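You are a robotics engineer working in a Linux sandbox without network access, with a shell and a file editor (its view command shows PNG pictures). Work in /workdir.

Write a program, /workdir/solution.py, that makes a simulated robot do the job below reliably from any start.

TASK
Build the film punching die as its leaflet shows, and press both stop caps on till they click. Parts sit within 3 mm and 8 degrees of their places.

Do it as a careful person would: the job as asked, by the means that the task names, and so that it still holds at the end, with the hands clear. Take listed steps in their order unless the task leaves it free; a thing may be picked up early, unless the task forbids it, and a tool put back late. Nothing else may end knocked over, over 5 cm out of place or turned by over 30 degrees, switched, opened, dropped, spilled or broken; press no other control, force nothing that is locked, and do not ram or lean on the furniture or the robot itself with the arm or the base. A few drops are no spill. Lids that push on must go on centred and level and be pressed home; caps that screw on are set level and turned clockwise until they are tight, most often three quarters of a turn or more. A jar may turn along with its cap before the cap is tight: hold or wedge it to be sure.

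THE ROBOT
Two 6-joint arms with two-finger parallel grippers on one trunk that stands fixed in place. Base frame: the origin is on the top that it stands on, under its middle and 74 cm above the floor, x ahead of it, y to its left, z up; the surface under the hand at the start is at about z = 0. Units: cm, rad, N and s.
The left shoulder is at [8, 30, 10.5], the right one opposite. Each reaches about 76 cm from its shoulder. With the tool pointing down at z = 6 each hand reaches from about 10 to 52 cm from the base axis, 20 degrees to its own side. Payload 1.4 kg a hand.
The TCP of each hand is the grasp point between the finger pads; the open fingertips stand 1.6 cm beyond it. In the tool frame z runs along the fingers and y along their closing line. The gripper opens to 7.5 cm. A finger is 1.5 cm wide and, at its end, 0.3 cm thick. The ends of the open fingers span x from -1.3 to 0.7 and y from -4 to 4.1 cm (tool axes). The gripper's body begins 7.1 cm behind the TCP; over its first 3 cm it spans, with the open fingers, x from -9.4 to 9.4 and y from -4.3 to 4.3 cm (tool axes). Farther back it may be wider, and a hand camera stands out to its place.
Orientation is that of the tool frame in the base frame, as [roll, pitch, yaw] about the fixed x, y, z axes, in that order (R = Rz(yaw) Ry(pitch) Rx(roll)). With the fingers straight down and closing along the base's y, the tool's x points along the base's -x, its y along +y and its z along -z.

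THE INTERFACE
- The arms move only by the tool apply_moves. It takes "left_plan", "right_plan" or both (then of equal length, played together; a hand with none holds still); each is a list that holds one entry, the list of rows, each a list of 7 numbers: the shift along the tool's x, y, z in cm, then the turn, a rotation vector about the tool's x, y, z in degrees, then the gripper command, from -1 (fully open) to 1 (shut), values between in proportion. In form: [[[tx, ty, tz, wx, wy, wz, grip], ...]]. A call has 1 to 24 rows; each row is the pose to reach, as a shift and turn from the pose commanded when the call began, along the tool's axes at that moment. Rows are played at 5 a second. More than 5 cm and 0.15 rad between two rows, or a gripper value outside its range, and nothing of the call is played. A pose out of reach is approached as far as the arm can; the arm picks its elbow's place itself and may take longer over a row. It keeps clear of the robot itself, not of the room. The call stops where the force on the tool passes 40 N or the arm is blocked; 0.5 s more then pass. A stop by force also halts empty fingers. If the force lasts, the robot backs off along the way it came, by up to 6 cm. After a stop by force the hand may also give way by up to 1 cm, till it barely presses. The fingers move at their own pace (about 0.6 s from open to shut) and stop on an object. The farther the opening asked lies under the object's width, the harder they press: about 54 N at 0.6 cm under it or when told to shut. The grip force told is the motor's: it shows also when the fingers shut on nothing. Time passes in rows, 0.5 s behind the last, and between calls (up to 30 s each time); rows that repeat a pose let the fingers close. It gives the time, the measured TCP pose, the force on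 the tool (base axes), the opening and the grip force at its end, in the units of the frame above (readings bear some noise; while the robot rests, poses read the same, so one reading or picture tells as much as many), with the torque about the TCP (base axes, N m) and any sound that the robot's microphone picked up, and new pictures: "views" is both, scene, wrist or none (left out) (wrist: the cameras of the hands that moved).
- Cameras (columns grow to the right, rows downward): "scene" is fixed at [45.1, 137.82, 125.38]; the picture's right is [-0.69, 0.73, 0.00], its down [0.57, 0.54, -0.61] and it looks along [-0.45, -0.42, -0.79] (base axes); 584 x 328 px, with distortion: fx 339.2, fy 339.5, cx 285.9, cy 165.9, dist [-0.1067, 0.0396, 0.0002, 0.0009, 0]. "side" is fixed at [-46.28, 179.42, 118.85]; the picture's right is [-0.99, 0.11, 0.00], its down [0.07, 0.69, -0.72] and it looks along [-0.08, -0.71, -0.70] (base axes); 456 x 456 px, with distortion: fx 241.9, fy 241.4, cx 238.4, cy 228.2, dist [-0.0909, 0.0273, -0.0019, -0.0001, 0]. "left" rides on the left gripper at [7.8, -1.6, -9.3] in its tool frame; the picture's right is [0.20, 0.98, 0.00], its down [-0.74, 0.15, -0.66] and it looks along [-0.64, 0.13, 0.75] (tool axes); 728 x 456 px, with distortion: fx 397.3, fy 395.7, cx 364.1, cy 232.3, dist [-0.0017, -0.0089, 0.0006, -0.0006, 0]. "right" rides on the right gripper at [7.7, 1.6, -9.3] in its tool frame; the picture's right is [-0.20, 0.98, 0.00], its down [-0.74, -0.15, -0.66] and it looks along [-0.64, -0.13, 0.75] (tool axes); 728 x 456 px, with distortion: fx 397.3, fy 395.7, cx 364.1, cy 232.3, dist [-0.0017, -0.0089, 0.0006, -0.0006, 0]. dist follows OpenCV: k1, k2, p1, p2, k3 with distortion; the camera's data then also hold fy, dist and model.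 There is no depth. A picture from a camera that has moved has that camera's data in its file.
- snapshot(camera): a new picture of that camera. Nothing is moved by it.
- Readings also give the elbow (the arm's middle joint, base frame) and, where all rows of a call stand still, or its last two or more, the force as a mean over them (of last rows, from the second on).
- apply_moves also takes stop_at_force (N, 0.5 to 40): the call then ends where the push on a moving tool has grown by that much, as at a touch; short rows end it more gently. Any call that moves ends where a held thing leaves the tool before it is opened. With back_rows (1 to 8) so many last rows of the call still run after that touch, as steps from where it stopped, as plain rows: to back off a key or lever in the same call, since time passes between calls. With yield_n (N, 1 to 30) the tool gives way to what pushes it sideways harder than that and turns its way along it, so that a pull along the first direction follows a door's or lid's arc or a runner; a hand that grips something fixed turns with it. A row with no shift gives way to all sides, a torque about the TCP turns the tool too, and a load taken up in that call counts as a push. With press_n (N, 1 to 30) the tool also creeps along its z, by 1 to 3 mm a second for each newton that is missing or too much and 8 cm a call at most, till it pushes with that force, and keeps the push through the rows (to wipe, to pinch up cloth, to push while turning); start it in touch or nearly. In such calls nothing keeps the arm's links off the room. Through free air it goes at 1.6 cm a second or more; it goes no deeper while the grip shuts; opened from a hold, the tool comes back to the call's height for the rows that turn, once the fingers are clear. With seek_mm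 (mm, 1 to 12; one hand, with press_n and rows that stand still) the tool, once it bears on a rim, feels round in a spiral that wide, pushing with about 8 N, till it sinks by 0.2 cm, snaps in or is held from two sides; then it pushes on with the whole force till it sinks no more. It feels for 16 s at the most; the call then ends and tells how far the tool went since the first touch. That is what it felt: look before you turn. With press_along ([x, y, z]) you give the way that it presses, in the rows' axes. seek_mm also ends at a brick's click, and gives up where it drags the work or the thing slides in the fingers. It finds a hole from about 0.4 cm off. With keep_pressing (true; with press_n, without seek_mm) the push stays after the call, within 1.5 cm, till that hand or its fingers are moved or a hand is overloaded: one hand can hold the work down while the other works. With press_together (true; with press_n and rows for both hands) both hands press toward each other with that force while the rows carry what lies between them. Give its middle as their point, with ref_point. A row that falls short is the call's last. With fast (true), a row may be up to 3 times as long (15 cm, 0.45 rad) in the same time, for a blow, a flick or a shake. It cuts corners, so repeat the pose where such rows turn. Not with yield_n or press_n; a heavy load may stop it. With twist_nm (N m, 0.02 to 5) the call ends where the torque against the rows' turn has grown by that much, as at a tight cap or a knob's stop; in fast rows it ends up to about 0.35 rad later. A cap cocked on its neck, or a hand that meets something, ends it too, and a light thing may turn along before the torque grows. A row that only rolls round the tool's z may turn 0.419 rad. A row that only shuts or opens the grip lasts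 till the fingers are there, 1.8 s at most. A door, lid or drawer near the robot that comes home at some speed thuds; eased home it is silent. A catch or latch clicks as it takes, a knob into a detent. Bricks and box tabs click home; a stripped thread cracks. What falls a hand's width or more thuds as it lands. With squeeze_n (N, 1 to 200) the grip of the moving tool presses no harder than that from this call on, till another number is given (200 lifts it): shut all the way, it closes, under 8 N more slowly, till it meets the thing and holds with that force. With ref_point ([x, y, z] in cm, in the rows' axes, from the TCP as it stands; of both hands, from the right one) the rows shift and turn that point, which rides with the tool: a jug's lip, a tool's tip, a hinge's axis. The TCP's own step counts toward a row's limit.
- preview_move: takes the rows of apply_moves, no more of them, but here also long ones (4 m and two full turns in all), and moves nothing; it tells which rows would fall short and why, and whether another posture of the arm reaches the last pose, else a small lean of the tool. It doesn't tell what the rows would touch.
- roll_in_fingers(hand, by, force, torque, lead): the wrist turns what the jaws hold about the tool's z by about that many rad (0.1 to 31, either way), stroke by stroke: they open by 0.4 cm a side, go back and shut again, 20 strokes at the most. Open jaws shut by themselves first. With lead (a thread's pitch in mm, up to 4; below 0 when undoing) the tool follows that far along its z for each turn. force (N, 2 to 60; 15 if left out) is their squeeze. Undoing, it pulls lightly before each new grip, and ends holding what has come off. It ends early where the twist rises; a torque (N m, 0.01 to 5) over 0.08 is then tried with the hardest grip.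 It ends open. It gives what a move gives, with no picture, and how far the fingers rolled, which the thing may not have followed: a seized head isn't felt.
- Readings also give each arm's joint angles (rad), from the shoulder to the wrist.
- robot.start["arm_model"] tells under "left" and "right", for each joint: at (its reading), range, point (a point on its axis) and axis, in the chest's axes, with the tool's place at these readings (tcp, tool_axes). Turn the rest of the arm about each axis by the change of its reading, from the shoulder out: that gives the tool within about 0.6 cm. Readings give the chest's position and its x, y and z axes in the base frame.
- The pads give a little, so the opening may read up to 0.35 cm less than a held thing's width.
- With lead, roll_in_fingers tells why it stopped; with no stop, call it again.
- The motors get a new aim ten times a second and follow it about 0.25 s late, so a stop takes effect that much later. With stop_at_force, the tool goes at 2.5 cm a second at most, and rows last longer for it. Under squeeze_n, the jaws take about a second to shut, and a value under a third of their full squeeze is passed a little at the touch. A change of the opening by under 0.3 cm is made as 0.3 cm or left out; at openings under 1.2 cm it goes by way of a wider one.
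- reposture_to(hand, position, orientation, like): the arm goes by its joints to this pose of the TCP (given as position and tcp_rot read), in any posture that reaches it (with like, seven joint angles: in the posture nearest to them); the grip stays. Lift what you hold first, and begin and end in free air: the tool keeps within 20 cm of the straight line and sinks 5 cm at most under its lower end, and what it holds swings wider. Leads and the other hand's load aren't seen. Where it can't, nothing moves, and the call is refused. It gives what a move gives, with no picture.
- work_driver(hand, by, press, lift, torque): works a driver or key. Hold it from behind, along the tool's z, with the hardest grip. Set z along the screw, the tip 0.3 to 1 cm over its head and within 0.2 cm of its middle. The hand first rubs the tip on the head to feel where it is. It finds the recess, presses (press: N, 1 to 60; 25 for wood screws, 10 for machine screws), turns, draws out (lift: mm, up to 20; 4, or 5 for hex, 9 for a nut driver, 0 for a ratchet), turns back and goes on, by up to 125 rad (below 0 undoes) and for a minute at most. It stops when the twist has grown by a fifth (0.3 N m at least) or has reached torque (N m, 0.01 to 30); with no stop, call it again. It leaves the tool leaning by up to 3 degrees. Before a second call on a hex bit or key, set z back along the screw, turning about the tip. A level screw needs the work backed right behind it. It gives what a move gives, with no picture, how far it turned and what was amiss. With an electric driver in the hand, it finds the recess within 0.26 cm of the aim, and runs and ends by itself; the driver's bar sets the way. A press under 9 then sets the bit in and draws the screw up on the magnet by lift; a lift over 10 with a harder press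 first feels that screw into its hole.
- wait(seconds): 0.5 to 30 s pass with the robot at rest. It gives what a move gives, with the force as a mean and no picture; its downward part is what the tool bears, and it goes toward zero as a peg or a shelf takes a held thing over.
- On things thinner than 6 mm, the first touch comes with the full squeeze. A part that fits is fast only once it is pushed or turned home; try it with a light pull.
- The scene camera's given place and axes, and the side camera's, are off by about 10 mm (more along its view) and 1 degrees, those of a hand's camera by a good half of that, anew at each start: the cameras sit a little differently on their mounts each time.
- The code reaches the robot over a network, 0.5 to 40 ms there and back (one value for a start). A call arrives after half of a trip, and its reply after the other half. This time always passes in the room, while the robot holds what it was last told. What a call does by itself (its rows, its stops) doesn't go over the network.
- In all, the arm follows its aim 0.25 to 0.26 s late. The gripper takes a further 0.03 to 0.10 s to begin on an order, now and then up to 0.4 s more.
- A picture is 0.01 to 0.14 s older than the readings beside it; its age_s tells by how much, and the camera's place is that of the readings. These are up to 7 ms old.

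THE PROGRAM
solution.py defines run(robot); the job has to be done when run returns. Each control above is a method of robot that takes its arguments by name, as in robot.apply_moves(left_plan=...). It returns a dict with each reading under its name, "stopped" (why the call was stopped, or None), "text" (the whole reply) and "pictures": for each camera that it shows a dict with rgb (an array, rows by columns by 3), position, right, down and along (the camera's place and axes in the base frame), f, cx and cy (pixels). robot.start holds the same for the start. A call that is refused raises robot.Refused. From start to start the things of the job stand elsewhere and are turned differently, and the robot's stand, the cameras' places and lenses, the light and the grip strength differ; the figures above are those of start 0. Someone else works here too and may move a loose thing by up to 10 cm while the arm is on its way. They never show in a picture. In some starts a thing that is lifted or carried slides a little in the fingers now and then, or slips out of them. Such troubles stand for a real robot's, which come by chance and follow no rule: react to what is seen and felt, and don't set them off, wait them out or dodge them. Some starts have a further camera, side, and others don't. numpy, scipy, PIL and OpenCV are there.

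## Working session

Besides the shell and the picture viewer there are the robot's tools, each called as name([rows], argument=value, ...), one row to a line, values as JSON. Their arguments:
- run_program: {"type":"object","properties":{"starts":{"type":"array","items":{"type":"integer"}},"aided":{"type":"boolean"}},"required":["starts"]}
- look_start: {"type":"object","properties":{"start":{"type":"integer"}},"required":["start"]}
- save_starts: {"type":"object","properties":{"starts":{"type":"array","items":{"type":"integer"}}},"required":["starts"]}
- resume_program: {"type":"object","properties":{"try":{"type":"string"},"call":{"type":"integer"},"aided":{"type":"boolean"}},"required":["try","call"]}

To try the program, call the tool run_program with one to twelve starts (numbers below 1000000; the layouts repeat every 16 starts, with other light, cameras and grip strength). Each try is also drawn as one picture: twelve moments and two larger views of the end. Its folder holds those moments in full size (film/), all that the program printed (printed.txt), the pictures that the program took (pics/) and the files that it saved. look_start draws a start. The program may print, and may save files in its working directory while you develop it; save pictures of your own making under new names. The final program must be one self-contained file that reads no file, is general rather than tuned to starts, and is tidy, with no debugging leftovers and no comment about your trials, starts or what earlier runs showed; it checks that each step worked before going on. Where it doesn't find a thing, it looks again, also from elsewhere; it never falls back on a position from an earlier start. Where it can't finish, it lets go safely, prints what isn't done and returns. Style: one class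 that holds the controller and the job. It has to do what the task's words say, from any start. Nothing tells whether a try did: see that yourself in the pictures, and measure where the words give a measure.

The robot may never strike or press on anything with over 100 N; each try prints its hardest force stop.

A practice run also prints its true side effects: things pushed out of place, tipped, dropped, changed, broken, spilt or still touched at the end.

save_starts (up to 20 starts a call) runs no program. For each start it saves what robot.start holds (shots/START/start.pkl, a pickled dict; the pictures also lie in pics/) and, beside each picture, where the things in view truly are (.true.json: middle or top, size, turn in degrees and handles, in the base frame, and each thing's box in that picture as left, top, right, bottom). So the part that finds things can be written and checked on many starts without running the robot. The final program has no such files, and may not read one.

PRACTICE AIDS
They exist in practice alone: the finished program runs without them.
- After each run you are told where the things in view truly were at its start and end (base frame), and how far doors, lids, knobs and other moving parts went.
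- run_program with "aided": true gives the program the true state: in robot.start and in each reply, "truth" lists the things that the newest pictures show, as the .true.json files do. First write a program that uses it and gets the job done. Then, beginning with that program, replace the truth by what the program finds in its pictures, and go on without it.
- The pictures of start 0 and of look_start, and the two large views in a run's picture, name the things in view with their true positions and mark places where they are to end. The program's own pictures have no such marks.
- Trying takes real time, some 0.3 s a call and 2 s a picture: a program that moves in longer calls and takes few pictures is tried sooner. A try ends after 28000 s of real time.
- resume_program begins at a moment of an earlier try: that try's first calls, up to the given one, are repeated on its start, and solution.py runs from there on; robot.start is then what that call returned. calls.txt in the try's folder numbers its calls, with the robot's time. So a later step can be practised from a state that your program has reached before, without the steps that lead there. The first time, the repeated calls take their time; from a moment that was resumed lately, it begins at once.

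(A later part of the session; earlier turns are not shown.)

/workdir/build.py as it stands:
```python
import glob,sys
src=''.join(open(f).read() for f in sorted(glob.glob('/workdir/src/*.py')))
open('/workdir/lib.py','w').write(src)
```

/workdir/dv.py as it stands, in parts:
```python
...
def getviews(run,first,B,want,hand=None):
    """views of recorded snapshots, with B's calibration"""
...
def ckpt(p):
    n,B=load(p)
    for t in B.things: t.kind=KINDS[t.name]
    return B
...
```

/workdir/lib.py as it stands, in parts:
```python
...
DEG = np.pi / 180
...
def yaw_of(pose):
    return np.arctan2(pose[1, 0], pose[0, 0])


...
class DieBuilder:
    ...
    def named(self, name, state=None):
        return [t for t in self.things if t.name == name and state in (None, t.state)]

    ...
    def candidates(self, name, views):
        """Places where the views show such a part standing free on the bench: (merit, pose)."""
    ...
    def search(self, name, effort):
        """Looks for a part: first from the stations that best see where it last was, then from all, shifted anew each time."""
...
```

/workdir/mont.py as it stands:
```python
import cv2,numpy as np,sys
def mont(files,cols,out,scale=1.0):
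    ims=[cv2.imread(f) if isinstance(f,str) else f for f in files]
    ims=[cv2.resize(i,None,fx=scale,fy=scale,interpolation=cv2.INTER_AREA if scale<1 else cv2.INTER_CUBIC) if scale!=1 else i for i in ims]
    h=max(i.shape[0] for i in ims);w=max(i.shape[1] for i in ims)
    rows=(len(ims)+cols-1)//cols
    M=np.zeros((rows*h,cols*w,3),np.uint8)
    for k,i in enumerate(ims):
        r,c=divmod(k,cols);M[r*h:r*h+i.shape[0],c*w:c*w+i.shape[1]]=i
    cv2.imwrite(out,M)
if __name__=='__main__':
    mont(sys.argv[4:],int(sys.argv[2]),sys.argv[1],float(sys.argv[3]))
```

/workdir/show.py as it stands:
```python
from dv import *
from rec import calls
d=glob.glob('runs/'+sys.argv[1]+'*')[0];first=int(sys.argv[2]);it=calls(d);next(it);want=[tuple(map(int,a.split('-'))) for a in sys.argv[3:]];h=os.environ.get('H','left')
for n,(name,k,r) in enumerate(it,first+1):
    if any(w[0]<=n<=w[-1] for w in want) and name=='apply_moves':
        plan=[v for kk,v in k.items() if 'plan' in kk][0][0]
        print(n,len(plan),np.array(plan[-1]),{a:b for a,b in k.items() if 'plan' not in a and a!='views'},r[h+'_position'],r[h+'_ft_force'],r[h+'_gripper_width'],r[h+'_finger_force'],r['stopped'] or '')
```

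run_program(starts=[18,19,20,21,22,23,24,25,26,28,29,30], aided=true)

```text
start 18: the program ran to its end; ended at 488 s after 393 calls; force stops 1, the hardest at 40 N; side effects: none; picture: runs/022_start18/film.png
truly, at the start (base frame, cm): black die plate middle [36.4, 55.6, 0.5], turned 81.0 degrees; brass guide plate middle [15.8, 46.7, 0.4], turned 17.0 degrees; red top plate middle [38.5, 33.1, 0.6], turned -88.0 degrees; window punch middle [38.3, 19.4, 1.7], turned -102.0 degrees; yellow die spring middle [48.3, 23.4, 1.9], turned -82.0 degrees; black stop cap middle [42.9, 20.6, 0.9], turned -64.0 degrees; black front bezel middle [28.0, -29.0, 3.8], turned -90.0 degrees; new screen middle [28.0, -29.0, 2.6], turned -90.0 degrees; panel back case middle [28.0, -29.0, 2.9], turned -90.0 degrees; display leaflet middle [58.9, -29.0, 13.3], turned -90.0 degrees; punching die leaflet middle [62.2, 37.5, 13.3], turned -90.0 degrees; scrap tray middle [31.5, -49.0, 1.1], turned -90.0 degrees; cracked screen middle [25.5, -9.5, 1.6], turned -87.0 degrees
truly, at the end (base frame, cm): black die plate middle [27.5, 30.5, 2.7], turned -90.0 degrees; brass guide plate middle [27.5, 30.5, 3.6], turned -90.0 degrees; red top plate middle [38.5, 33.1, 0.6], turned -88.0 degrees; window punch middle [38.3, 19.4, 1.7], turned -102.0 degrees; square punch middle [14.9, 28.3, 1.7], turned -124.0 degrees; pilot punch middle [28.4, 33.8, 4.2], turned -110.0 degrees; steel dowel middle [27.5, 25.5, 2.8], turned -90.0 degrees; yellow die spring middle [48.3, 23.4, 1.9], turned -82.0 degrees; black front bezel middle [28.0, -29.0, 3.8], turned -90.0 degrees; new screen middle [28.0, -29.0, 2.6], turned -90.0 degrees; panel back case middle [28.0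, -29.0, 2.9], turned -90.0 degrees; cracked screen middle [25.5, -9.5, 1.6], turned -87.0 degrees; scrap tray middle [31.5, -49.0, 1.1], turned -90.0 degrees; display leaflet middle [58.9, -29.0, 13.3], turned -90.0 degrees; yellow plug middle [21.7, 73.5, 0.6], turned 180.0 degrees
Trying again: the arm was stopped on its way.
Trying again: the hand does not get to its place.
Trying again: the arm was stopped on its way.
aborted

start 19: the program ran to its end; ended at 892 s after 666 calls; force stops 0; side effects: none; picture: runs/022_start19/film.png
truly, at the start (base frame, cm): black die plate middle [13.2, 2.3, 0.5], turned 140.0 degrees; brass guide plate middle [34.0, 29.7, 0.4], turned 168.0 degrees; red top plate middle [38.5, 11.0, 0.6], turned -90.0 degrees; window punch middle [15.1, 24.4, 1.7], turned -78.0 degrees; square punch middle [41.9, -5.3, 1.7], turned 127.0 degrees; yellow die spring middle [46.5, -1.5, 1.9], turned 104.0 degrees; yellow die spring middle [19.6, -16.4, 1.9], turned -93.0 degrees; black stop cap middle [47.7, 15.7, 0.9], turned -6.0 degrees; black stop cap middle [17.2, -9.8, 0.9], turned 20.0 degrees; cracked screen middle [25.5, -29.5, 1.6], turned -87.0 degrees; silver thumb nut middle [28.0, -43.4, 4.9], turned -90.0 degrees; black front bezel middle [28.0, -49.0, 3.8], turned -90.0 degrees; clear cover window middle [28.0, -49.0, 3.2], turned -90.0 degrees; new screen middle [28.0, -49.0, 2.6], turned -90.0 degrees; panel back case middle [28.0, -49.0, 2.9], turned -90.0 degrees; punching die leaflet middle [62.3, 17.1, 13.3], turned -90.0 degrees
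truly, at the end (base frame, cm): black die plate middle [27.5, 10.6, 2.7], turned -90.0 degrees; brass guide plate middle [27.5, 10.6, 3.6], turned -90.0 degrees; red top plate middle [27.5, 10.5, 6.6], turned -90.0 degrees; black stop cap middle [27.5, 18.3, 8.2], turned 145.0 degrees; black stop cap middle [27.5, 2.7, 8.2], turned -174.0 degrees; cracked screen middle [25.5, -29.5, 1.6], turned -87.0 degrees; silver thumb nut middle [28.0, -43.4, 4.9], turned -90.0 degrees; black front bezel middle [28.0, -49.0, 3.8], turned -90.0 degrees; clear cover window middle [28.0, -49.0, 3.2], turned -90.0 degrees; new screen middle [28.0, -49.0, 2.6], turned -90.0 degrees; panel back case middle [28.0, -49.0, 2.9], turned -90.0 degrees; yellow plug middle [21.7, 53.5, 0.6], turned 180.0 degrees; blue plug middle [29.9, 54.3, 0.6], turned -180.0 degrees; black plug middle [25.8, 55.5, 0.6], turned 180.0 degrees; red plug middle [34.0, 56.3, 0.6], turned 180.0 degrees; punching die leaflet middle [62.3, 17.1, 13.3], turned -90.0 degrees
The die is built and both caps have clicked.

start 20: the program ran to its end; ended at 370 s after 213 calls; force stops 0; side effects: none; picture: runs/022_start20/film.png
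truly, at the start (base frame, cm): black die plate middle [37.5, 20.1, 0.5], turned -155.0 degrees; brass guide plate middle [10.2, 5.5, 0.4], turned 75.0 degrees; red top plate middle [38.0, -0.1, 0.6], turned -87.0 degrees; window punch middle [44.0, -20.5, 1.7], turned 136.0 degrees; yellow die spring middle [45.6, 12.1, 1.9], turned 103.0 degrees; black stop cap middle [39.8, -14.5, 0.9], turned -137.0 degrees; cracked screen middle [25.5, -39.5, 1.6], turned -87.0 degrees; red plug middle [34.0, 46.3, 0.6], turned 180.0 degrees; silver thumb nut middle [28.0, -53.4, 4.9], turned -90.0 degrees; punching die leaflet middle [58.3, 6.6, 13.3], turned -90.0 degrees; black front bezel middle [28.0, -59.0, 3.8], turned -90.0 degrees; clear cover window middle [28.0, -59.0, 3.2], turned -90.0 degrees; new screen middle [28.0, -59.0, 2.6], turned -90.0 degrees; panel back case middle [28.0, -59.0, 2.9], turned -90.0 degrees; display leaflet middle [58.9, -59.0, 13.3], turned -90.0 degrees; wiring chart middle [63.9, 65.2, 13.3], turned -90.0 degrees
truly, at the end (base frame, cm): black die plate middle [29.7, 28.1, 0.5], turned 125.0 degrees; brass guide plate middle [10.2, 5.5, 0.4], turned 75.0 degrees; red top plate middle [38.0, -0.1, 0.6], turned -87.0 degrees; window punch middle [44.0, -20.5, 1.7], turned 136.0 degrees; pilot punch middle [34.4, -22.1, 1.7], turned 19.0 degrees; yellow die spring middle [45.6, 12.1, 1.9], turned 103.0 degrees; yellow die spring middle [44.6, -2.8, 1.9], turned -173.0 degrees; black stop cap middle [39.8, -14.5, 0.9], turned -137.0 degrees; cracked screen middle [25.5, -39.5, 1.6], turned -87.0 degrees; yellow plug middle [21.7, 43.5, 0.6], turned 180.0 degrees; blue plug middle [29.9, 44.3, 0.6], turned -180.0 degrees; black plug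 middle [25.8, 45.5, 0.6], turned 180.0 degrees; red plug middle [34.0, 46.3, 0.6], turned 180.0 degrees; green plug middle [17.6, 44.8, 0.6], turned 180.0 degrees; silver thumb nut middle [28.0, -53.4, 4.9], turned -90.0 degrees; black front bezel middle [28.0, -59.0, 3.8], turned -90.0 degrees
Trying again: the die plate slipped out of the fingers.
The die plate is nowhere to be seen.
Not done: die plate, guide plate, pilot punch, square punch, window punch, spring, spring, top plate, cap, cap

start 21: the program ran to its end; ended at 773 s after 543 calls; force stops 0; side effects: none; picture: runs/022_start21/film.png
truly, at the start (base frame, cm): black die plate middle [26.0, 60.5, 0.5], turned 130.0 degrees; brass guide plate middle [13.0, 45.6, 0.4], turned -73.0 degrees; red top plate middle [38.7, 54.0, 0.6], turned -91.0 degrees; window punch middle [39.0, 26.0, 1.7], turned 60.0 degrees; yellow die spring middle [49.0, 12.4, 1.9], turned 126.0 degrees; black stop cap middle [39.5, 40.1, 0.9], turned 122.0 degrees; scrap tray middle [31.5, -39.0, 1.1], turned -90.0 degrees; black front bezel middle [28.0, -19.0, 3.8], turned -90.0 degrees; new screen middle [28.0, -19.0, 2.6], turned -90.0 degrees; panel back case middle [28.0, -19.0, 2.9], turned -90.0 degrees; display leaflet middle [58.9, -19.0, 13.3], turned -90.0 degrees; punching die leaflet middle [59.2, 42.2, 13.3], turned -82.0 degrees; cracked screen middle [25.5, 0.5, 1.6], turned -87.0 degrees
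truly, at the end (base frame, cm): black die plate middle [27.5, 40.5, 2.7], turned -90.0 degrees; brass guide plate middle [27.6, 40.6, 3.6], turned -90.0 degrees; red top plate middle [38.7, 54.0, 0.6], turned -91.0 degrees; window punch middle [39.0, 26.0, 1.7], turned 60.0 degrees; square punch middle [26.9, 42.9, 4.8], turned 75.0 degrees; pilot punch middle [28.4, 43.9, 4.2], turned 169.0 degrees; steel dowel middle [27.5, 45.6, 2.8], turned -134.0 degrees; steel dowel middle [27.5, 35.5, 2.8], turned 15.0 degrees; black stop cap middle [39.5, 40.1, 0.9], turned 122.0 degrees; black stop cap middle [14.8, 28.2, 0.9], turned -94.0 degrees; black front bezel middle [28.0, -19.0, 3.8], turned -90.0 degrees; new screen middle [28.0, -19.0, 2.6], turned -90.0 degrees; panel back case middle [28.0, -19.0, 2.9], turned -90.0 degrees; scrap tray middle [31.5, -39.0, 1.1], turned -90.0 degrees; display leaflet middle [58.9, -19.0, 13.3], turned -90.0 degrees; cracked screen middle [25.5, 0.5, 1.6], turned -87.0 degrees
Trying again: the square punch is not on its seat.
The square punch is nowhere to be seen.
Not done: square punch, window punch, spring, spring, top plate, cap, cap

start 22: the program ran to its end; ended at 959 s after 724 calls; force stops 0; side effects: none; picture: runs/022_start22/film.png
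truly, at the start (base frame, cm): black die plate middle [38.8, 36.4, 0.5], turned 89.0 degrees; brass guide plate middle [21.8, 41.4, 0.4], turned 65.0 degrees; red top plate middle [41.8, 12.4, 0.6], turned -75.0 degrees; window punch middle [10.3, 1.1, 1.7], turned 43.0 degrees; yellow die spring middle [33.7, 9.8, 1.9], turned 46.0 degrees; black stop cap middle [38.0, 25.1, 0.9], turned 64.0 degrees; black stop cap middle [47.1, -7.3, 0.9], turned -12.0 degrees; silver thumb nut middle [28.0, -33.4, 4.9], turned -90.0 degrees; black front bezel middle [28.0, -39.0, 3.8], turned -90.0 degrees; clear cover window middle [28.0, -39.0, 3.2], turned -90.0 degrees; new screen middle [28.0, -39.0, 2.6], turned -90.0 degrees; cracked screen middle [25.5, -19.5, 1.6], turned -87.0 degrees; punching die leaflet middle [60.1, 24.2, 13.3], turned -96.0 degrees; display leaflet middle [58.9, -39.0, 13.3], turned -90.0 degrees; scrap tray middle [31.5, -59.0, 1.1], turned -90.0 degrees
truly, at the end (base frame, cm): black die plate middle [27.5, 20.5, 2.7], turned -90.0 degrees; brass guide plate middle [27.5, 20.5, 3.6], turned -90.0 degrees; red top plate middle [27.5, 20.5, 6.6], turned -90.0 degrees; black stop cap middle [27.5, 28.3, 8.2], turned 18.0 degrees; silver thumb nut middle [28.0, -33.4, 4.9], turned -90.0 degrees; black front bezel middle [28.0, -39.0, 3.8], turned -90.0 degrees; clear cover window middle [28.0, -39.0, 3.2], turned -90.0 degrees; new screen middle [28.0, -39.0, 2.6], turned -90.0 degrees; silver thumb nut middle [28.0, -44.6, 4.9], turned -90.0 degrees; cracked screen middle [25.5, -19.5, 1.6], turned -87.0 degrees; display leaflet middle [58.9, -39.0, 13.3], turned -90.0 degrees; punching die leaflet middle [60.1, 24.2, 13.3], turned -96.0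 degrees; scrap tray middle [31.5, -59.0, 1.1], turned -90.0 degrees; yellow plug middle [21.7, 63.5, 0.6], turned 180.0 degrees; blue plug middle [29.9, 64.3, 0.6], turned -180.0 degrees; black plug middle [25.8, 65.5, 0.6], turned 180.0 degrees
Trying again: the spring is not where it was seen.
The die is built and both caps have clicked.

start 23: the program ran to its end; ended at 1304 s after 1084 calls; force stops 0; side effects: none; picture: runs/022_start23/film.png
truly, at the start (base frame, cm): black die plate middle [32.2, 23.4, 0.5], turned 108.0 degrees; brass guide plate middle [17.6, 21.3, 0.4], turned 164.0 degrees; red top plate middle [42.7, 3.4, 0.6], turned -80.0 degrees; window punch middle [40.2, -17.8, 1.7], turned -163.0 degrees; pilot punch middle [47.0, -12.9, 1.7], turned 24.0 degrees; yellow die spring middle [14.1, -1.9, 1.9], turned 38.0 degrees; yellow die spring middle [20.6, -11.8, 1.9], turned 4.0 degrees; black stop cap middle [51.0, -22.3, 0.9], turned 17.0 degrees; cracked screen middle [25.5, -39.5, 1.6], turned -87.0 degrees; red plug middle [34.0, 46.3, 0.6], turned 180.0 degrees; blue plug middle [29.9, 44.3, 0.6], turned -180.0 degrees; yellow plug middle [21.7, 43.5, 0.6], turned 180.0 degrees; silver thumb nut middle [28.0, -53.4, 4.9], turned -90.0 degrees; punching die leaflet middle [61.3, 9.6, 13.3], turned -88.0 degrees; black front bezel middle [28.0, -59.0, 3.8], turned -90.0 degrees; new screen middle [28.0, -59.0, 2.6], turned -90.0 degrees
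truly, at the end (base frame, cm): black die plate middle [27.5, 0.5, 2.7], turned -90.0 degrees; brass guide plate middle [27.5, 0.5, 3.6], turned -90.0 degrees; red top plate middle [27.5, 0.5, 6.6], turned -90.0 degrees; window punch middle [26.8, -1.5, 4.2], turned -90.0 degrees; square punch middle [27.3, 1.8, 4.2], turned -180.0 degrees; pilot punch middle [28.4, 3.8, 4.2], turned -156.0 degrees; steel dowel middle [27.5, 5.5, 2.8], turned 166.0 degrees; yellow die spring middle [27.5, 8.2, 4.1], turned 54.0 degrees; steel dowel middle [27.5, -4.5, 2.8], turned -29.0 degrees; yellow die spring middle [27.5, -7.4, 4.1], turned -58.0 degrees; black stop cap middle [27.5, 8.3, 8.2], turned -149.0 degrees; cracked screen middle [25.5, -39.5, 1.6], turned -87.0 degrees; blue plug middle [29.9, 44.3, 0.6], turned -180.0 degrees; yellow plug middle [21.7, 43.5, 0.6], turned 180.0 degrees; red plug middle [34.0, 46.3, 0.6], turned 180.0 degrees; silver thumb nut middle [28.0, -53.4, 4.9], turned -90.0 degrees
Trying again: the fingers did not get hold of the cap.
The die is built and both caps have clicked.

start 24: the program ran to its end; ended at 1235 s after 920 calls; force stops 0; side effects: none; picture: runs/022_start24/film.png
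truly, at the start (base frame, cm): black die plate middle [32.4, 19.5, 0.5], turned 71.0 degrees; brass guide plate middle [13.5, 3.7, 0.4], turned 109.0 degrees; red top plate middle [43.7, 4.1, 0.6], turned -86.0 degrees; window punch middle [43.2, -33.8, 1.7], turned 30.0 degrees; yellow die spring middle [38.7, -20.5, 1.9], turned -87.0 degrees; yellow die spring middle [6.2, -10.1, 1.9], turned -156.0 degrees; black stop cap middle [42.5, -23.3, 0.9], turned 6.0 degrees; cracked screen middle [25.5, -39.5, 1.6], turned -87.0 degrees; red plug middle [34.0, 46.3, 0.6], turned 180.0 degrees; silver thumb nut middle [28.0, -53.4, 4.9], turned -90.0 degrees; black front bezel middle [28.0, -59.0, 3.8], turned -90.0 degrees; new screen middle [28.0, -59.0, 2.6], turned -90.0 degrees; panel back case middle [28.0, -59.0, 2.9], turned -90.0 degrees; display leaflet middle [58.9, -59.0, 13.3], turned -90.0 degrees; punching die leaflet middle [59.6, -0.5, 13.3], turned -93.0 degrees; silver thumb nut middle [28.0, -64.6, 4.9], turned -90.0 degrees
truly, at the end (base frame, cm): black die plate middle [27.5, 0.4, 2.7], turned -90.0 degrees; brass guide plate middle [27.5, 0.5, 3.6], turned -90.0 degrees; red top plate middle [27.5, 0.5, 6.6], turned -90.0 degrees; window punch middle [26.8, -1.5, 4.2], turned 90.0 degrees; black stop cap middle [27.5, 8.3, 8.2], turned -5.0 degrees; cracked screen middle [25.5, -39.5, 1.6], turned -87.0 degrees; green plug middle [17.6, 44.8, 0.6], turned 180.0 degrees; silver thumb nut middle [28.0, -53.4, 4.9], turned -90.0 degrees; black front bezel middle [28.0, -59.0, 3.8], turned -90.0 degrees; clear cover window middle [28.0, -59.0, 3.2], turned -90.0 degrees; new screen middle [28.0, -59.0, 2.6], turned -90.0 degrees; panel back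 case middle [28.0, -59.0, 2.9], turned -90.0 degrees; silver thumb nut middle [28.0, -64.6, 4.9], turned -90.0 degrees
Trying again: the square punch is not where it was seen.
Trying again: the square punch is not where it was seen.
Trying again: the square punch is not where it was seen.
The die is built and both caps have clicked.

start 25: the program ran to its end; ended at 934 s after 701 calls; force stops 0; side effects: none; picture: runs/022_start25/film.png
truly, at the start (base frame, cm): black die plate middle [34.0, 23.4, 0.5], turned -74.0 degrees; brass guide plate middle [18.0, 19.4, 0.4], turned 128.0 degrees; red top plate middle [41.8, 2.8, 0.6], turned -72.0 degrees; window punch middle [38.5, -12.8, 1.7], turned -53.0 degrees; square punch middle [21.2, -0.6, 1.7], turned -113.0 degrees; yellow die spring middle [15.6, 5.8, 1.9], turned -165.0 degrees; yellow die spring middle [17.5, -18.1, 1.9], turned 105.0 degrees; black stop cap middle [33.2, 2.6, 0.9], turned -24.0 degrees; black stop cap middle [37.1, -20.7, 0.9], turned -35.0 degrees; cracked screen middle [25.5, -39.5, 1.6], turned -87.0 degrees; red plug middle [34.0, 46.3, 0.6], turned 180.0 degrees; blue plug middle [29.9, 44.3, 0.6], turned -180.0 degrees; black plug middle [25.8, 45.5, 0.6], turned 180.0 degrees; yellow plug middle [21.7, 43.5, 0.6], turned 180.0 degrees; silver thumb nut middle [28.0, -53.4, 4.9], turned -90.0 degrees; punching die leaflet middle [59.2, -3.8, 13.3], turned -91.0 degrees
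truly, at the end (base frame, cm): black die plate middle [27.5, 0.5, 2.7], turned -90.0 degrees; brass guide plate middle [27.6, 0.4, 3.6], turned -90.0 degrees; red top plate middle [27.5, 0.5, 6.6], turned 90.0 degrees; window punch middle [26.9, -1.5, 4.2], turned 90.0 degrees; square punch middle [27.4, 1.8, 4.2], turned 0.0 degrees; yellow die spring middle [27.4, 8.3, 4.1], turned -143.0 degrees; yellow die spring middle [27.5, -7.4, 4.1], turned -165.0 degrees; black stop cap middle [27.5, 8.3, 8.2], turned 35.0 degrees; black stop cap middle [27.5, -7.3, 8.2], turned -23.0 degrees; cracked screen middle [25.5, -39.5, 1.6], turned -87.0 degrees; blue plug middle [29.9, 44.3, 0.6], turned -180.0 degrees; yellow plug middle [21.7, 43.5, 0.6], turned 180.0 degrees; black plug middle [25.8, 45.5, 0.6], turned 180.0 degrees; green plug middle [17.6, 44.8, 0.6], turned 180.0 degrees; silver thumb nut middle [28.0, -53.4, 4.9], turned -90.0 degrees; black front bezel middle [28.0, -59.0, 3.8], turned -90.0 degrees
The die is built and both caps have clicked.

start 26: the program ran to its end; ended at 1090 s after 818 calls; force stops 0; side effects: none; picture: runs/022_start26/film.png
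truly, at the start (base frame, cm): black die plate middle [36.0, 55.6, 0.5], turned -132.0 degrees; brass guide plate middle [9.2, 49.2, 0.4], turned 42.0 degrees; red top plate middle [40.2, 36.7, 0.6], turned 110.0 degrees; window punch middle [17.6, 16.2, 1.7], turned 128.0 degrees; square punch middle [51.1, 7.0, 1.7], turned -64.0 degrees; yellow die spring middle [41.1, 18.5, 1.9], turned 98.0 degrees; black stop cap middle [38.1, 23.7, 0.9], turned -128.0 degrees; black front bezel middle [28.0, -29.0, 3.8], turned -90.0 degrees; display leaflet middle [58.9, -29.0, 13.3], turned -90.0 degrees; punching die leaflet middle [61.0, 32.5, 13.3], turned -92.0 degrees; scrap tray middle [31.5, -49.0, 1.1], turned -90.0 degrees; cracked screen middle [25.5, -9.5, 1.6], turned -87.0 degrees
truly, at the end (base frame, cm): black die plate middle [27.5, 30.5, 2.7], turned -90.0 degrees; brass guide plate middle [27.5, 30.6, 3.6], turned -90.0 degrees; red top plate middle [27.5, 30.5, 6.6], turned -90.0 degrees; window punch middle [26.8, 28.6, 4.2], turned -90.0 degrees; yellow die spring middle [27.5, 38.2, 4.1], turned -98.0 degrees; yellow die spring middle [27.5, 22.7, 4.1], turned -37.0 degrees; black stop cap middle [27.5, 38.3, 8.2], turned -129.0 degrees; black stop cap middle [27.5, 22.7, 8.2], turned -61.0 degrees; silver thumb nut middle [28.0, -34.6, 4.9], turned -90.0 degrees; black front bezel middle [28.0, -29.0, 3.8], turned -90.0 degrees; cracked screen middle [25.5, -9.5, 1.6], turned -87.0 degrees; scrap tray middle [31.5, -49.0, 1.1], turned -90.0 degrees; display leaflet middle [58.9, -29.0, 13.3], turned -90.0 degrees; punching die leaflet middle [61.0, 32.5, 13.3], turned -92.0 degrees
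The die is built and both caps have clicked.

start 28: the program ran to its end; ended at 1086 s after 803 calls; force stops 0; side effects: none; picture: runs/022_start28/film.png
truly, at the start (base frame, cm): black die plate middle [9.7, 47.1, 0.5], turned 48.0 degrees; brass guide plate middle [26.7, 53.2, 0.4], turned 174.0 degrees; red top plate middle [36.3, 21.0, 0.6], turned -90.0 degrees; yellow die spring middle [45.6, 11.6, 1.9], turned -87.0 degrees; black stop cap middle [36.9, 43.6, 0.9], turned -56.0 degrees; black stop cap middle [36.0, 33.3, 0.9], turned 103.0 degrees; black front bezel middle [28.0, -29.0, 3.8], turned -90.0 degrees; display leaflet middle [58.9, -29.0, 13.3], turned -90.0 degrees; punching die leaflet middle [60.4, 40.1, 13.3], turned -92.0 degrees; scrap tray middle [31.5, -49.0, 1.1], turned -90.0 degrees; cracked screen middle [25.5, -9.5, 1.6], turned -87.0 degrees
truly, at the end (base frame, cm): black die plate middle [27.5, 30.5, 2.7], turned -90.0 degrees; brass guide plate middle [27.5, 30.4, 3.6], turned -90.0 degrees; red top plate middle [27.5, 30.5, 6.6], turned 90.0 degrees; window punch middle [26.8, 28.5, 4.2], turned 90.0 degrees; yellow die spring middle [27.5, 22.8, 4.1], turned 96.0 degrees; black stop cap middle [27.5, 22.7, 8.2], turned -162.0 degrees; black stop cap middle [27.5, 38.3, 8.2], turned 163.0 degrees; black front bezel middle [28.0, -29.0, 3.8], turned -90.0 degrees; scrap tray middle [31.5, -49.0, 1.1], turned -90.0 degrees; cracked screen middle [25.5, -9.5, 1.6], turned -87.0 degrees; display leaflet middle [58.9, -29.0, 13.3], turned -90.0 degrees; punching die leaflet middle [60.4, 40.1, 13.3], turned -92.0 degrees
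The die is built and both caps have clicked.

start 29: the program ran to its end; ended at 598 s after 441 calls; force stops 0; side effects: none; picture: runs/022_start29/film.png
truly, at the start (base frame, cm): black die plate middle [40.8, 20.7, 0.5], turned 128.0 degrees; brass guide plate middle [20.4, 31.9, 0.4], turned 172.0 degrees; red top plate middle [41.4, -11.6, 0.6], turned 97.0 degrees; window punch middle [32.9, -21.1, 1.7], turned 61.0 degrees; yellow die spring middle [44.9, 2.4, 1.9], turned 91.0 degrees; cracked screen middle [25.5, -29.5, 1.6], turned -87.0 degrees; silver thumb nut middle [28.0, -43.4, 4.9], turned -90.0 degrees; black front bezel middle [28.0, -49.0, 3.8], turned -90.0 degrees; new screen middle [28.0, -49.0, 2.6], turned -90.0 degrees; panel back case middle [28.0, -49.0, 2.9], turned -90.0 degrees; display leaflet middle [58.9, -49.0, 13.3], turned -90.0 degrees; punching die leaflet middle [58.8, 9.5, 13.3], turned -87.0 degrees; silver thumb nut middle [28.0, -54.6, 4.9], turned -90.0 degrees; scrap tray middle [31.5, -69.0, 1.1], turned -90.0 degrees
truly, at the end (base frame, cm): black die plate middle [32.2, 32.0, 0.5], turned 106.0 degrees; brass guide plate middle [20.4, 31.9, 0.4], turned 172.0 degrees; red top plate middle [41.4, -11.6, 0.6], turned 97.0 degrees; window punch middle [32.9, -21.1, 1.7], turned 61.0 degrees; square punch middle [14.6, 14.9, 1.7], turned -163.0 degrees; yellow die spring middle [44.9, 2.4, 1.9], turned 91.0 degrees; black stop cap middle [18.5, 19.6, 0.9], turned 155.0 degrees; cracked screen middle [25.5, -29.5, 1.6], turned -87.0 degrees; silver thumb nut middle [28.0, -43.4, 4.9], turned -90.0 degrees; black front bezel middle [28.0, -49.0, 3.8], turned -90.0 degrees; clear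 cover window middle [28.0, -49.0, 3.2], turned -90.0 degrees; new screen middle [28.0, -49.0, 2.6], turned -90.0 degrees; panel back case middle [28.0, -49.0, 2.9], turned -90.0 degrees; silver thumb nut middle [28.0, -54.6, 4.9], turned -90.0 degrees; yellow plug middle [21.7, 53.5, 0.6], turned 180.0 degrees; blue plug middle [29.9, 54.3, 0.6], turned -180.0 degrees
Trying again: the die plate is not where it was seen.
Trying again: the die plate slipped out of the fingers.
The die plate is nowhere to be seen.
Not done: die plate, guide plate, pilot punch, square punch, window punch, spring, spring, top plate, cap, cap

start 30: the program ran to its end; ended at 1002 s after 800 calls; force stops 0; side effects: none; picture: runs/022_start30/film.png
truly, at the start (base frame, cm): black die plate middle [40.1, 15.8, 0.5], turned 85.0 degrees; brass guide plate middle [12.3, 11.3, 0.4], turned 82.0 degrees; red top plate middle [23.7, 23.4, 0.6], turned 83.0 degrees; window punch middle [43.3, -8.5, 1.7], turned -115.0 degrees; yellow die spring middle [13.1, 0.9, 1.9], turned -25.0 degrees; black stop cap middle [44.0, -17.2, 0.9], turned 133.0 degrees; cracked screen middle [25.5, -39.5, 1.6], turned -87.0 degrees; blue plug middle [29.9, 44.3, 0.6], turned -180.0 degrees; red plug middle [34.0, 46.3, 0.6], turned 180.0 degrees; yellow plug middle [21.7, 43.5, 0.6], turned 180.0 degrees; black front bezel middle [28.0, -59.0, 3.8], turned -90.0 degrees; punching die leaflet middle [61.1, -1.9, 13.3], turned -95.0 degrees; display leaflet middle [58.9, -59.0, 13.3], turned -90.0 degrees; wiring chart middle [63.9, 65.2, 13.3], turned -90.0 degrees
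truly, at the end (base frame, cm): black die plate middle [27.4, 0.5, 2.7], turned -90.0 degrees; brass guide plate middle [27.5, 0.5, 3.6], turned -90.0 degrees; red top plate middle [27.5, 0.5, 6.6], turned 90.0 degrees; window punch middle [26.8, -1.5, 4.2], turned -90.0 degrees; yellow die spring middle [27.5, 8.2, 4.1], turned 4.0 degrees; black stop cap middle [27.5, 8.3, 8.2], turned 158.0 degrees; black stop cap middle [27.5, -7.3, 8.2], turned 161.0 degrees; cracked screen middle [25.5, -39.5, 1.6], turned -87.0 degrees; blue plug middle [29.9, 44.3, 0.6], turned -180.0 degrees; yellow plug middle [21.7, 43.5, 0.6], turned 180.0 degrees; silver thumb nut middle [28.0, -53.4, 4.9], turned -90.0 degrees; black front bezel middle [28.0, -59.0, 3.8], turned -90.0 degrees; clear cover window middle [28.0, -59.0, 3.2], turned -90.0 degrees; new screen middle [28.0, -59.0, 2.6], turned -90.0 degrees; panel back case middle [28.0, -59.0, 2.9], turned -90.0 degrees; silver thumb nut middle [28.0, -64.6, 4.9], turned -90.0 degrees
The die is built and both caps have clicked.
```

```bash
cd /workdir
python3 sm.py 022 | sed 's/stopped in row [0-9]* //g; s/the fingers//g; s/ is not where it was seen/ notseen/g' | cut -c1-700
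```

```text
022_start18  0:L(.06)t2h-.04 1:L(-.00)t2h-.03 2:L(.08) {185 (left hand): the force on the tool passed its limit a} t1h-.0 3:L(.08)t1h-.01 4:Lp0.1(.47)t1h.05 5:Lp0.3 {331 left hand out of reach, approached as far as the arm can: row 8 (row 8}  <331 arm was stopped on its way> Lp0.5 <357 hand does not get to its place> Lp0.3 {369 left hand out of reach, approached as far as the arm can: row 8 (row 8}  <369 arm was stopped on its way> Lp0.5 <393 hand does not get to its place>  [393] END t=488 real 431
022_start19  0:L(.06)t1h-.02 1:L(.02)t1h.09 2:Lp0.3(.11)t2h.04 3:Lp0.1(.07)t1h.05 4:L(-.02)t1h.07 5:Lp-0.3(-.12)t3h-.04 6:L(.08)t2h-.06 7:Lp-0.3(-.30)t1h-.06 8:Rp0.1(.15)t1h-.08 9:L(.10)t1h.01 10:L(-.08)t1h-.05 11:R(.17)t1h-.02 [666] END t=892 real 814
022_start20  0:R(.04)t1h.06 1:R(-.01)t1h.06 2:Ls(.02) {143 heard: thud}  {143 (left hand): the held thing left the tool}  <143 die plate slipped out of >  SEARCH@145  SEARCH@155  SEARCH@183  [213] END t=370 real 323
022_start21  0:L(.01)t2h-.04 1:L(.02)t1h-.06 2:L(.05)t1h.02 3:L(.03)t1h.03 4:Lp-0.3(.28)t7h.04 5:Lp-0.3(.01)t5hNONE <454 square punch is not on its seat>  SEARCH@456  SEARCH@467  SEARCH@503  [543] END t=773 real 815
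022_start22  0:L(-.03)t1h-.01 1:L(.03)t1h-.01 2:L(.03)t3h.01 3:L(-.00)t3h.02 4:L(.24)t1h.05 5:Lp-0.5(-.17)t6h-.02 6:L(.41)t2h-.02 7:L <487 spring notseen>  SEARCH@489 L(.08)t1h.09 8:L(.31)t1h.1 9:L(.08)t1h.01 10:L(-.10)t1h-.06 11:Rp-0.3(-1.00)t1h-.07 [724] END t=958 real 939
022_start23  0:R(-.00)t1h-.23 1:R(-.02)t1h-.1 2: {121 right hand out of reach, approached as far as the arm can: row 8 (row } Ls(.04)Ls(.05)Ls(.05)Lp-0.1(.00)t1h-.02 3:Ls(.04)Ls(.02)Ls(.00)Ls(.01)Lp-0.1(-.01)t1h-.01 4:Rp0.1(-.24)t1h.11 5:Rp-0.1(-.49)t1h-.09 6:R(-.23)t3h.02 7:Rp-0.1(.35)t1h.0 8:R(.23)t1h.11 9:Rp-0.1(.10)t1h.0 10:Rp0.1 {950 right hand out of reach, approached as far as the arm can: row 3 (row }  {951 right hand out of reach, approached as far as the arm can: row 2 (row }  {952 right hand out of reach, approached as far as the arm can: row 2 (row } (.98) {956 right hand out of reach, approached as far as the arm can: row 2 (row }  {957 right hand out of reach, approached as far
022_start24  0:R(-.03)t2h.1 1:R(-.02)t1h-.09 2:Ls(.04)L(.05)t1h.01 3:Ls(.03)Lp-0.1(.00)t1h-.02 4:Lp-0.3(.05)t1h.05 5: {353 left hand out of reach, approached as far as the arm can: row 7 (row 7} L <359 square punch notseen>  SEARCH@361 L <380 square punch notseen>  SEARCH@382 L <415 square punch notseen>  SEARCH@417 L(.27)t6h.07 6:Rp-0.3(-.09)t1h-.05 7:Rp-0.3(.01)t1h-.18 8:R(-.01)t1h.12 9:Lp-0.5(-.11)t1h.04 10:L(-.07)t2h.02 11:R(-.04)t1h.02 [920] END t=1235 real 1131
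022_start25  0:R(.04)t1h.06 1:R(.02)t1h-.05 2:Lp-0.3(-.02)t1h-.01 3:Lsp0.1(.08)Lp-0.1(.02)t1h.01 4:Rp0.1(.23)t1h.02 5:Rp-0.3(.12)t2h.0 6:R(-.09)t2h-.01 7:Lp0.1(.21)t1h.21 8:R(.05)t1h-.02 9:R(.12)t1h-.01 10:Lp0.1(.17)t1h.08 11:R(-.11)t1h.01 [701] END t=934 real 861
022_start26  0:L(.00)t1h-.08 1:L(-.01)t1h.05 2:L(.04)t1h.05 3:Ls(.01)Lp-0.1(-.05)t1h.06 4:L(.05)t1h.09 5:Lp-0.3(.20)t6h-.03 6:L(.10)t1h-.02 7:L(-.00)t1h.01 8: SEARCH@546 L(.26)t1h.04 9:L(.05)t1h.03 10:L(-.00)t1h.11 11: {717 left hand out of reach, approached as far as the arm can: row 8 (row 8}  SEARCH@718 Lp-0.3(.26)t2h-.02 [818] END t=1090 real 954
022_start28  0:L(.01)t1h.06 1:L(.01)t1h-.02 2: SEARCH@123  SEARCH@149  SEARCH@178 L(.01)t2h.03 3:Ls(.01)L(.01)t1h.04 4:Lp0.1(-.06)t2h.05 5:L(.12)t1h-.05 6:Lp-0.3(.02)t4h-.02 7:L(-.05)t1h.01 8:L(.24)t1h-.08 9:L(.00)t1h-.01 10:L(.01)t1h.04 11:L(.04)t1h-.02 [803] END t=1086 real 994
022_start29  0:L(-.01)t1h.0 1:L(-.01)t3h.03 2:Ls(.02)Ls(.03)Lp-0.3 <269 die plate notseen>  SEARCH@271 Lsp-0.1(-.00)L(.03) {372 heard: thud}  {372 (left hand): the held thing left the tool}  <372 die plate slipped out of >  SEARCH@374  SEARCH@383  SEARCH@411  [441] END t=598 real 514
022_start30  0:R(.02)t2h.06 1:R(.00)t1h-.05 2: {140 right hand out of reach, approached as far as the arm can: row 8 (row } Lp-0.3(.00)t1h-.01 3:Ls(.08)Ls(.02)Lp-0.3(-.07)t1h-.0 4:L(.19)t1h.03 5:Rp-0.5(.07)t1h.0 6: {420 right hand out of reach, approached as far as the arm can: row 8 (row } Rp-0.1(-.17)t3h-.11 7:Lp0.3(.27)t1h.03 8:R(.14)t1h-.01 9:Lp-0.3(-.00)t1h-.01 10:Rp0.3(-.28)t1h-.0 11:R(.06)t1h.01 [800] END t=1002 real 960
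```

```bash
cd /workdir; ./lg 022_start20 THINGS | sed -n '/STEP 2/,$p' | cut -c1-200; ./lg 022_start29 THINGS| sed -n '/STEP 2/,$p' | cut -c1-200; python3 show.py 022_start20 0 138-143 | cut -c1-250
```

```text
[117] STEP 2 die plate t=195 real 202
[123] PLAN die plate [36.73 20.7 ] left cost 5.3 pitch -0.00 grasp 21 21 STAGE [28.  28.9]
[132]   press 9 dz 0.02 F [ 0.7  1.2 -0.4]
[142] PICKED width 5.59 hold (0.06 0.05 0.02|-0.0 -0.0 0.0)
[142] SET DOWN
[143]    >> heard: thud
[143]    >> stopped in row 15 (left hand): the held thing left the tool
[143] SETBACK the die plate slipped out of the fingers
[145] SEARCH die plate 0
[155] SEARCH die plate 1
[183] SEARCH die plate 2
[213] END t=370 real 323
[156] STEP 2 die plate t=228 real 227
[162] PLAN die plate [40.85 21.49] left cost 5.8 pitch -0.00 grasp 21 21 STAGE [36.   30.73]
[172]   press 9 dz 0.02 F [0.  1.4 0.5]
[182] PICKED width 5.58 hold (-0.05 0.05 -0.13|-0.0 0.0 0.1)
[182] SET DOWN
[190]   press 8 dz -0.04 F [0.8 0.5 0.1]
[228] PLAN die plate [36.18 30.7 ] left cost 6.3 pitch -0.00 grasp 21 21 STAGE [36.   36.83]
[236]   press 9 dz 0.03 F [ 1.6 -0.6  0.7]
[245] PICKED width 5.58 hold (-0.01 0.05 -0.07|-0.0 -0.1 0.1)
[245] SET DOWN
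[251]   press 8 dz 0.00 F [ 0.  -0.1  0.1]
[263] PLAN die plate [35.88 36.86] left cost 5.6 pitch -0.35 grasp 9 9 
[269] SETBACK the die plate is not where it was seen
[271] SEARCH die plate 0
[313] PLAN die plate [43.01 34.26] left cost 9.3 pitch -0.17 grasp 24 24 STAGE [36.   36.83]
[324]   press 9 dz -0.00 F [0.4 0.1 0.2]
[333] PICKED width 5.58 hold (0.13 0.04 -0.08|-0.1 -0.0 -0.1)
[333] SET DOWN
[341]   press 8 dz -0.02 F [0.3 0.3 0.8]
[352] PLAN die plate [36.09 36.91] left cost 7.4 pitch -0.00 grasp 2 2 
[361]   press 9 dz 0.03 F [-0.6 -0.5  0.9]
[371] PICKED width 5.58 hold (0.05 0.04 0.08|-0.0 0.2 0.1)
[372]    >> heard: thud
[372]    >> stopped in row 6 (left hand): the held thing left the tool
[372] SETBACK the die plate slipped out of the fingers
[374] SEARCH die plate 0
[383] SEARCH die plate 1
[411] SEARCH die plate 2
[441] END t=598 real 514
138 4 [ 0. -0.  0.  0.  0.  0.  1.] {'squeeze_n': 200} [37.61, 19.97, 1.97] [1.7, -0.5, 0.5] 5.59 49.6 
139 11 [-0.03 -0.34 -4.87  0.09  0.42  0.11  1.  ] {} [37.52, 20.06, 5.54] [0.1, -0.1, -5.7] 5.59 50.3 
140 3 [-0.03 -0.17 -1.14  0.83 -1.06  0.05  1.  ] {} [37.63, 20.02, 6.68] [-0.3, 0.5, -4.9] 5.59 50.0 
142 10 [  7.01   6.19 -10.25  -0.29  -2.83   0.1    1.  ] {} [28.32, 22.62, 17.07] [5.3, -1.7, -0.7] 5.59 50.1 
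143 22 [ -2.84   5.     3.03   3.77   2.38 115.84   1.  ] {} [29.85, 27.92, 17.53] [0.8, 0.2, -0.5] 0.0 38.5 stopped in row 15 (left hand): the held thing left the tool; the commanded pose is now the measured one
```

View /workdir/runs/022_start20/film.png

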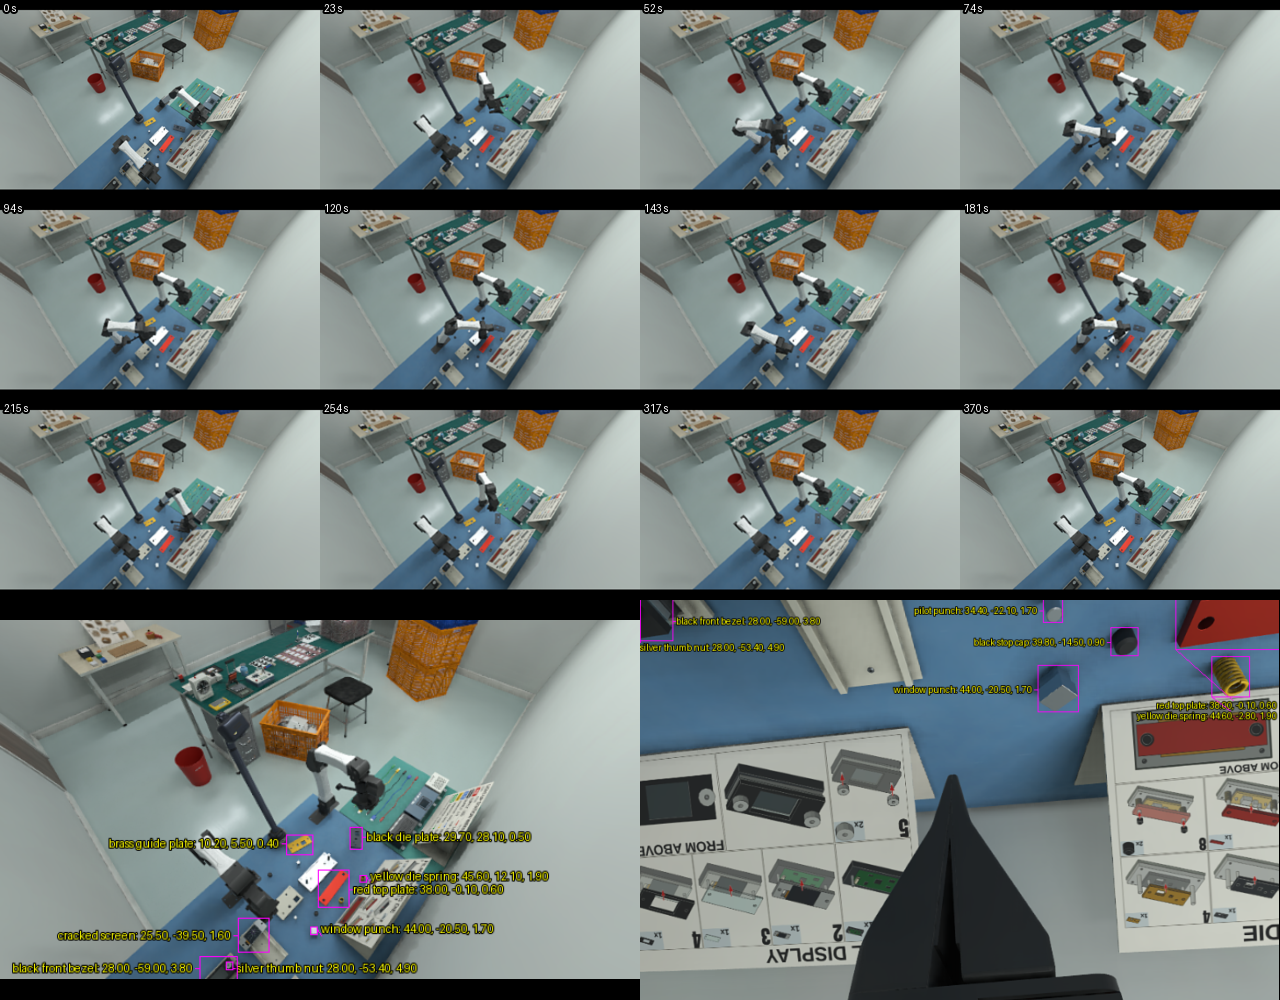

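```bash
cd /workdir; cat > t5.py <<'E'
from dv import *
for run,ck,want in(('022_start20',2,range(145,156)),('022_start29',2,range(373,384))):
    B=ckpt(f'runs/{run}/ck_{ck}.pkl');V=getviews(run,0,B,set(want))
    print(run,[t for v in V.values() for t in v.truth or [] if t['name']=='black die plate'][:1])
    B.named('die plate')[0].state='lost'
    vs=list(V.values());print([(round(m,2),p[:2,3],round(yaw_of(p)/DEG)) for m,p in B.candidates('die plate',vs)])
    ims=[]
    for v in vs:
        ims.append(np.hstack([cv2.resize(v.rgb[...,::-1].clip(0,255).astype('u1'),None,fx=.45,fy=.45),cv2.resize(np.array([(0,0,0),(200,120,0),(255,255,255),(60,60,60),(0,220,220),(0,0,255),(255,0,255)],'u1')[v.labels],None,fx=.45,fy=.45)]))
    cv2.imwrite(f'v/{run}.png',np.vstack(ims[:4]))
a,b=[cv2.imread(f'v/022_start{k}.png') for k in(20,29)];cv2.imwrite('v/a.png',np.hstack([a,b]))
E
python3 t5.py
```

```text
022_start20 [{'name': 'black die plate', 'centre': [29.7, 28.1, 0.5], 'size': [12.0, 5.6, 1.0], 'yaw': 125.0, 'tilt': 0, 'foot_top_z': [0.0, 1.0]}]
[(np.float64(0.7), array([ 6.54, 25.98]), 92), (np.float64(0.7), array([ 6.37, 26.04]), -89)]
022_start29 [{'name': 'black die plate', 'centre': [32.2, 32.0, 0.5], 'size': [12.0, 5.6, 1.0], 'yaw': 106.0, 'tilt': 0, 'foot_top_z': [0.0, 1.0]}]
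[(np.float64(1.25), array([31.97, 32.63]), 108), (np.float64(0.93), array([31.97, 32.64]), -72), (np.float64(0.69), array([ 6.92, 25.93]), 92), (np.float64(0.67), array([ 7.04, 26.01]), -88)]
```

View /workdir/v/a.png

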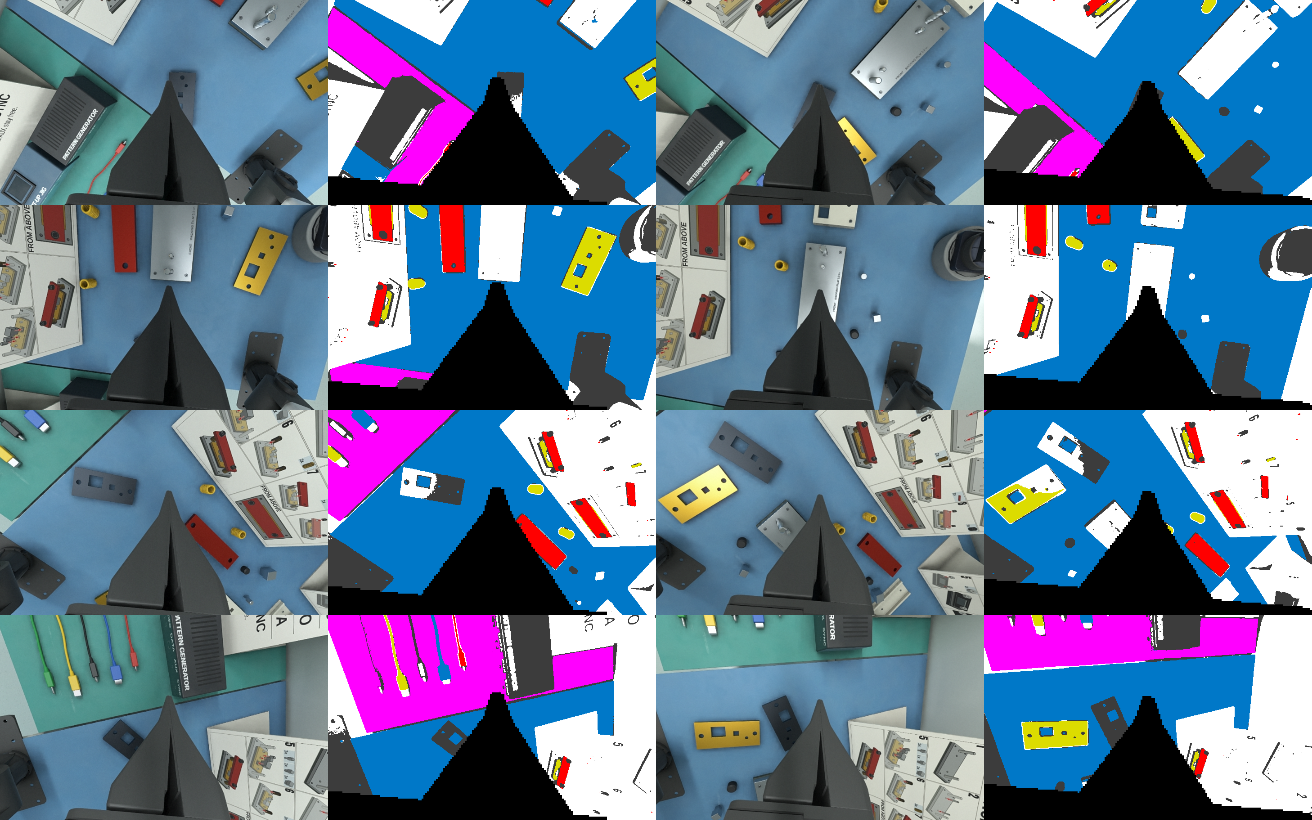

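```bash
cd /workdir; cat > slides.py <<'E'
import sys,glob,re,numpy as np
for d in sorted(glob.glob('/workdir/runs/'+sys.argv[1]+'*'),key=lambda d:int(d.split('start')[1])):
    out=[];n=0;name=''
    for l in open(d+'/log.txt'):
        if ' PLAN ' in l: name=l.split()[2]
        m=re.search(r'hold \((\S+) (\S+) (\S+)\|(\S+) (\S+) (\S+)\)',l)
        if 'slipped' in l: out.append(name+':OUT')
        if not m: continue
        h=np.array(m.groups(),float)
        if 'PICKED' in l: h0=h;n+=1;first=True
        elif first:
            first=False;t=re.search(r'tilt (\d+)',l)
            if np.abs(h-h0)[:3].max()>.07 or abs(h-h0)[4]>1.5 or t and int(t[1])>2: out.append('%s(%.2f %.2f p%.1f t%s)'%(name,h[0]-h0[0],h[2]-h0[2],h[4]-h0[4],t and t[1]))
    print(d.split('/')[-1],n,*out)
E
python3 slides.py 02; python3 show.py 022_start29 0 369-372 | cut -c1-200;  grep -n "left the tool" runs/021_start11/log.txt
```

```text
021_start0 13 window(0.13 0.10 p-0.2 t5) spring(0.22 0.16 p0.1 t1)
020_start1 12
021_start2 2
021_start5 5
021_start11 13 top:OUT
022_start18 5 die(0.09 0.40 p-3.2 t3)
022_start19 12
022_start20 3 die:OUT
022_start21 6 die(0.06 0.34 p-2.4 t2) square(-0.11 -0.01 p3.1 t30)
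022_start22 12
022_start23 19
022_start24 14
022_start25 13
022_start26 13 square(0.02 0.01 p0.0 t0)
022_start28 13
022_start29 6 die:OUT
022_start30 14
369 3 [ 0.29 -0.45 -0.88  1.96  1.09  0.04  1.  ] {} [34.73, 38.65, 6.46] [0.7, 0.2, -6.1] 5.58 55.6 
371 7 [  0.05   3.25 -10.58   2.91   0.7   -0.09   1.  ] {} [31.93, 37.16, 17.23] [1.5, 0.0, -4.7] 5.58 56.1 
372 24 [ 13.28  14.03  -0.93   5.7    5.09 155.96   1.  ] {} [31.51, 32.04, 17.76] [-0.9, -0.7, -1.1] 0.0 39.3 stopped in row 6 (left hand): the held thing left the tool; the commanded pose is now the
416:[474]    >> stopped in row 6 (left hand): the held thing left the tool
```

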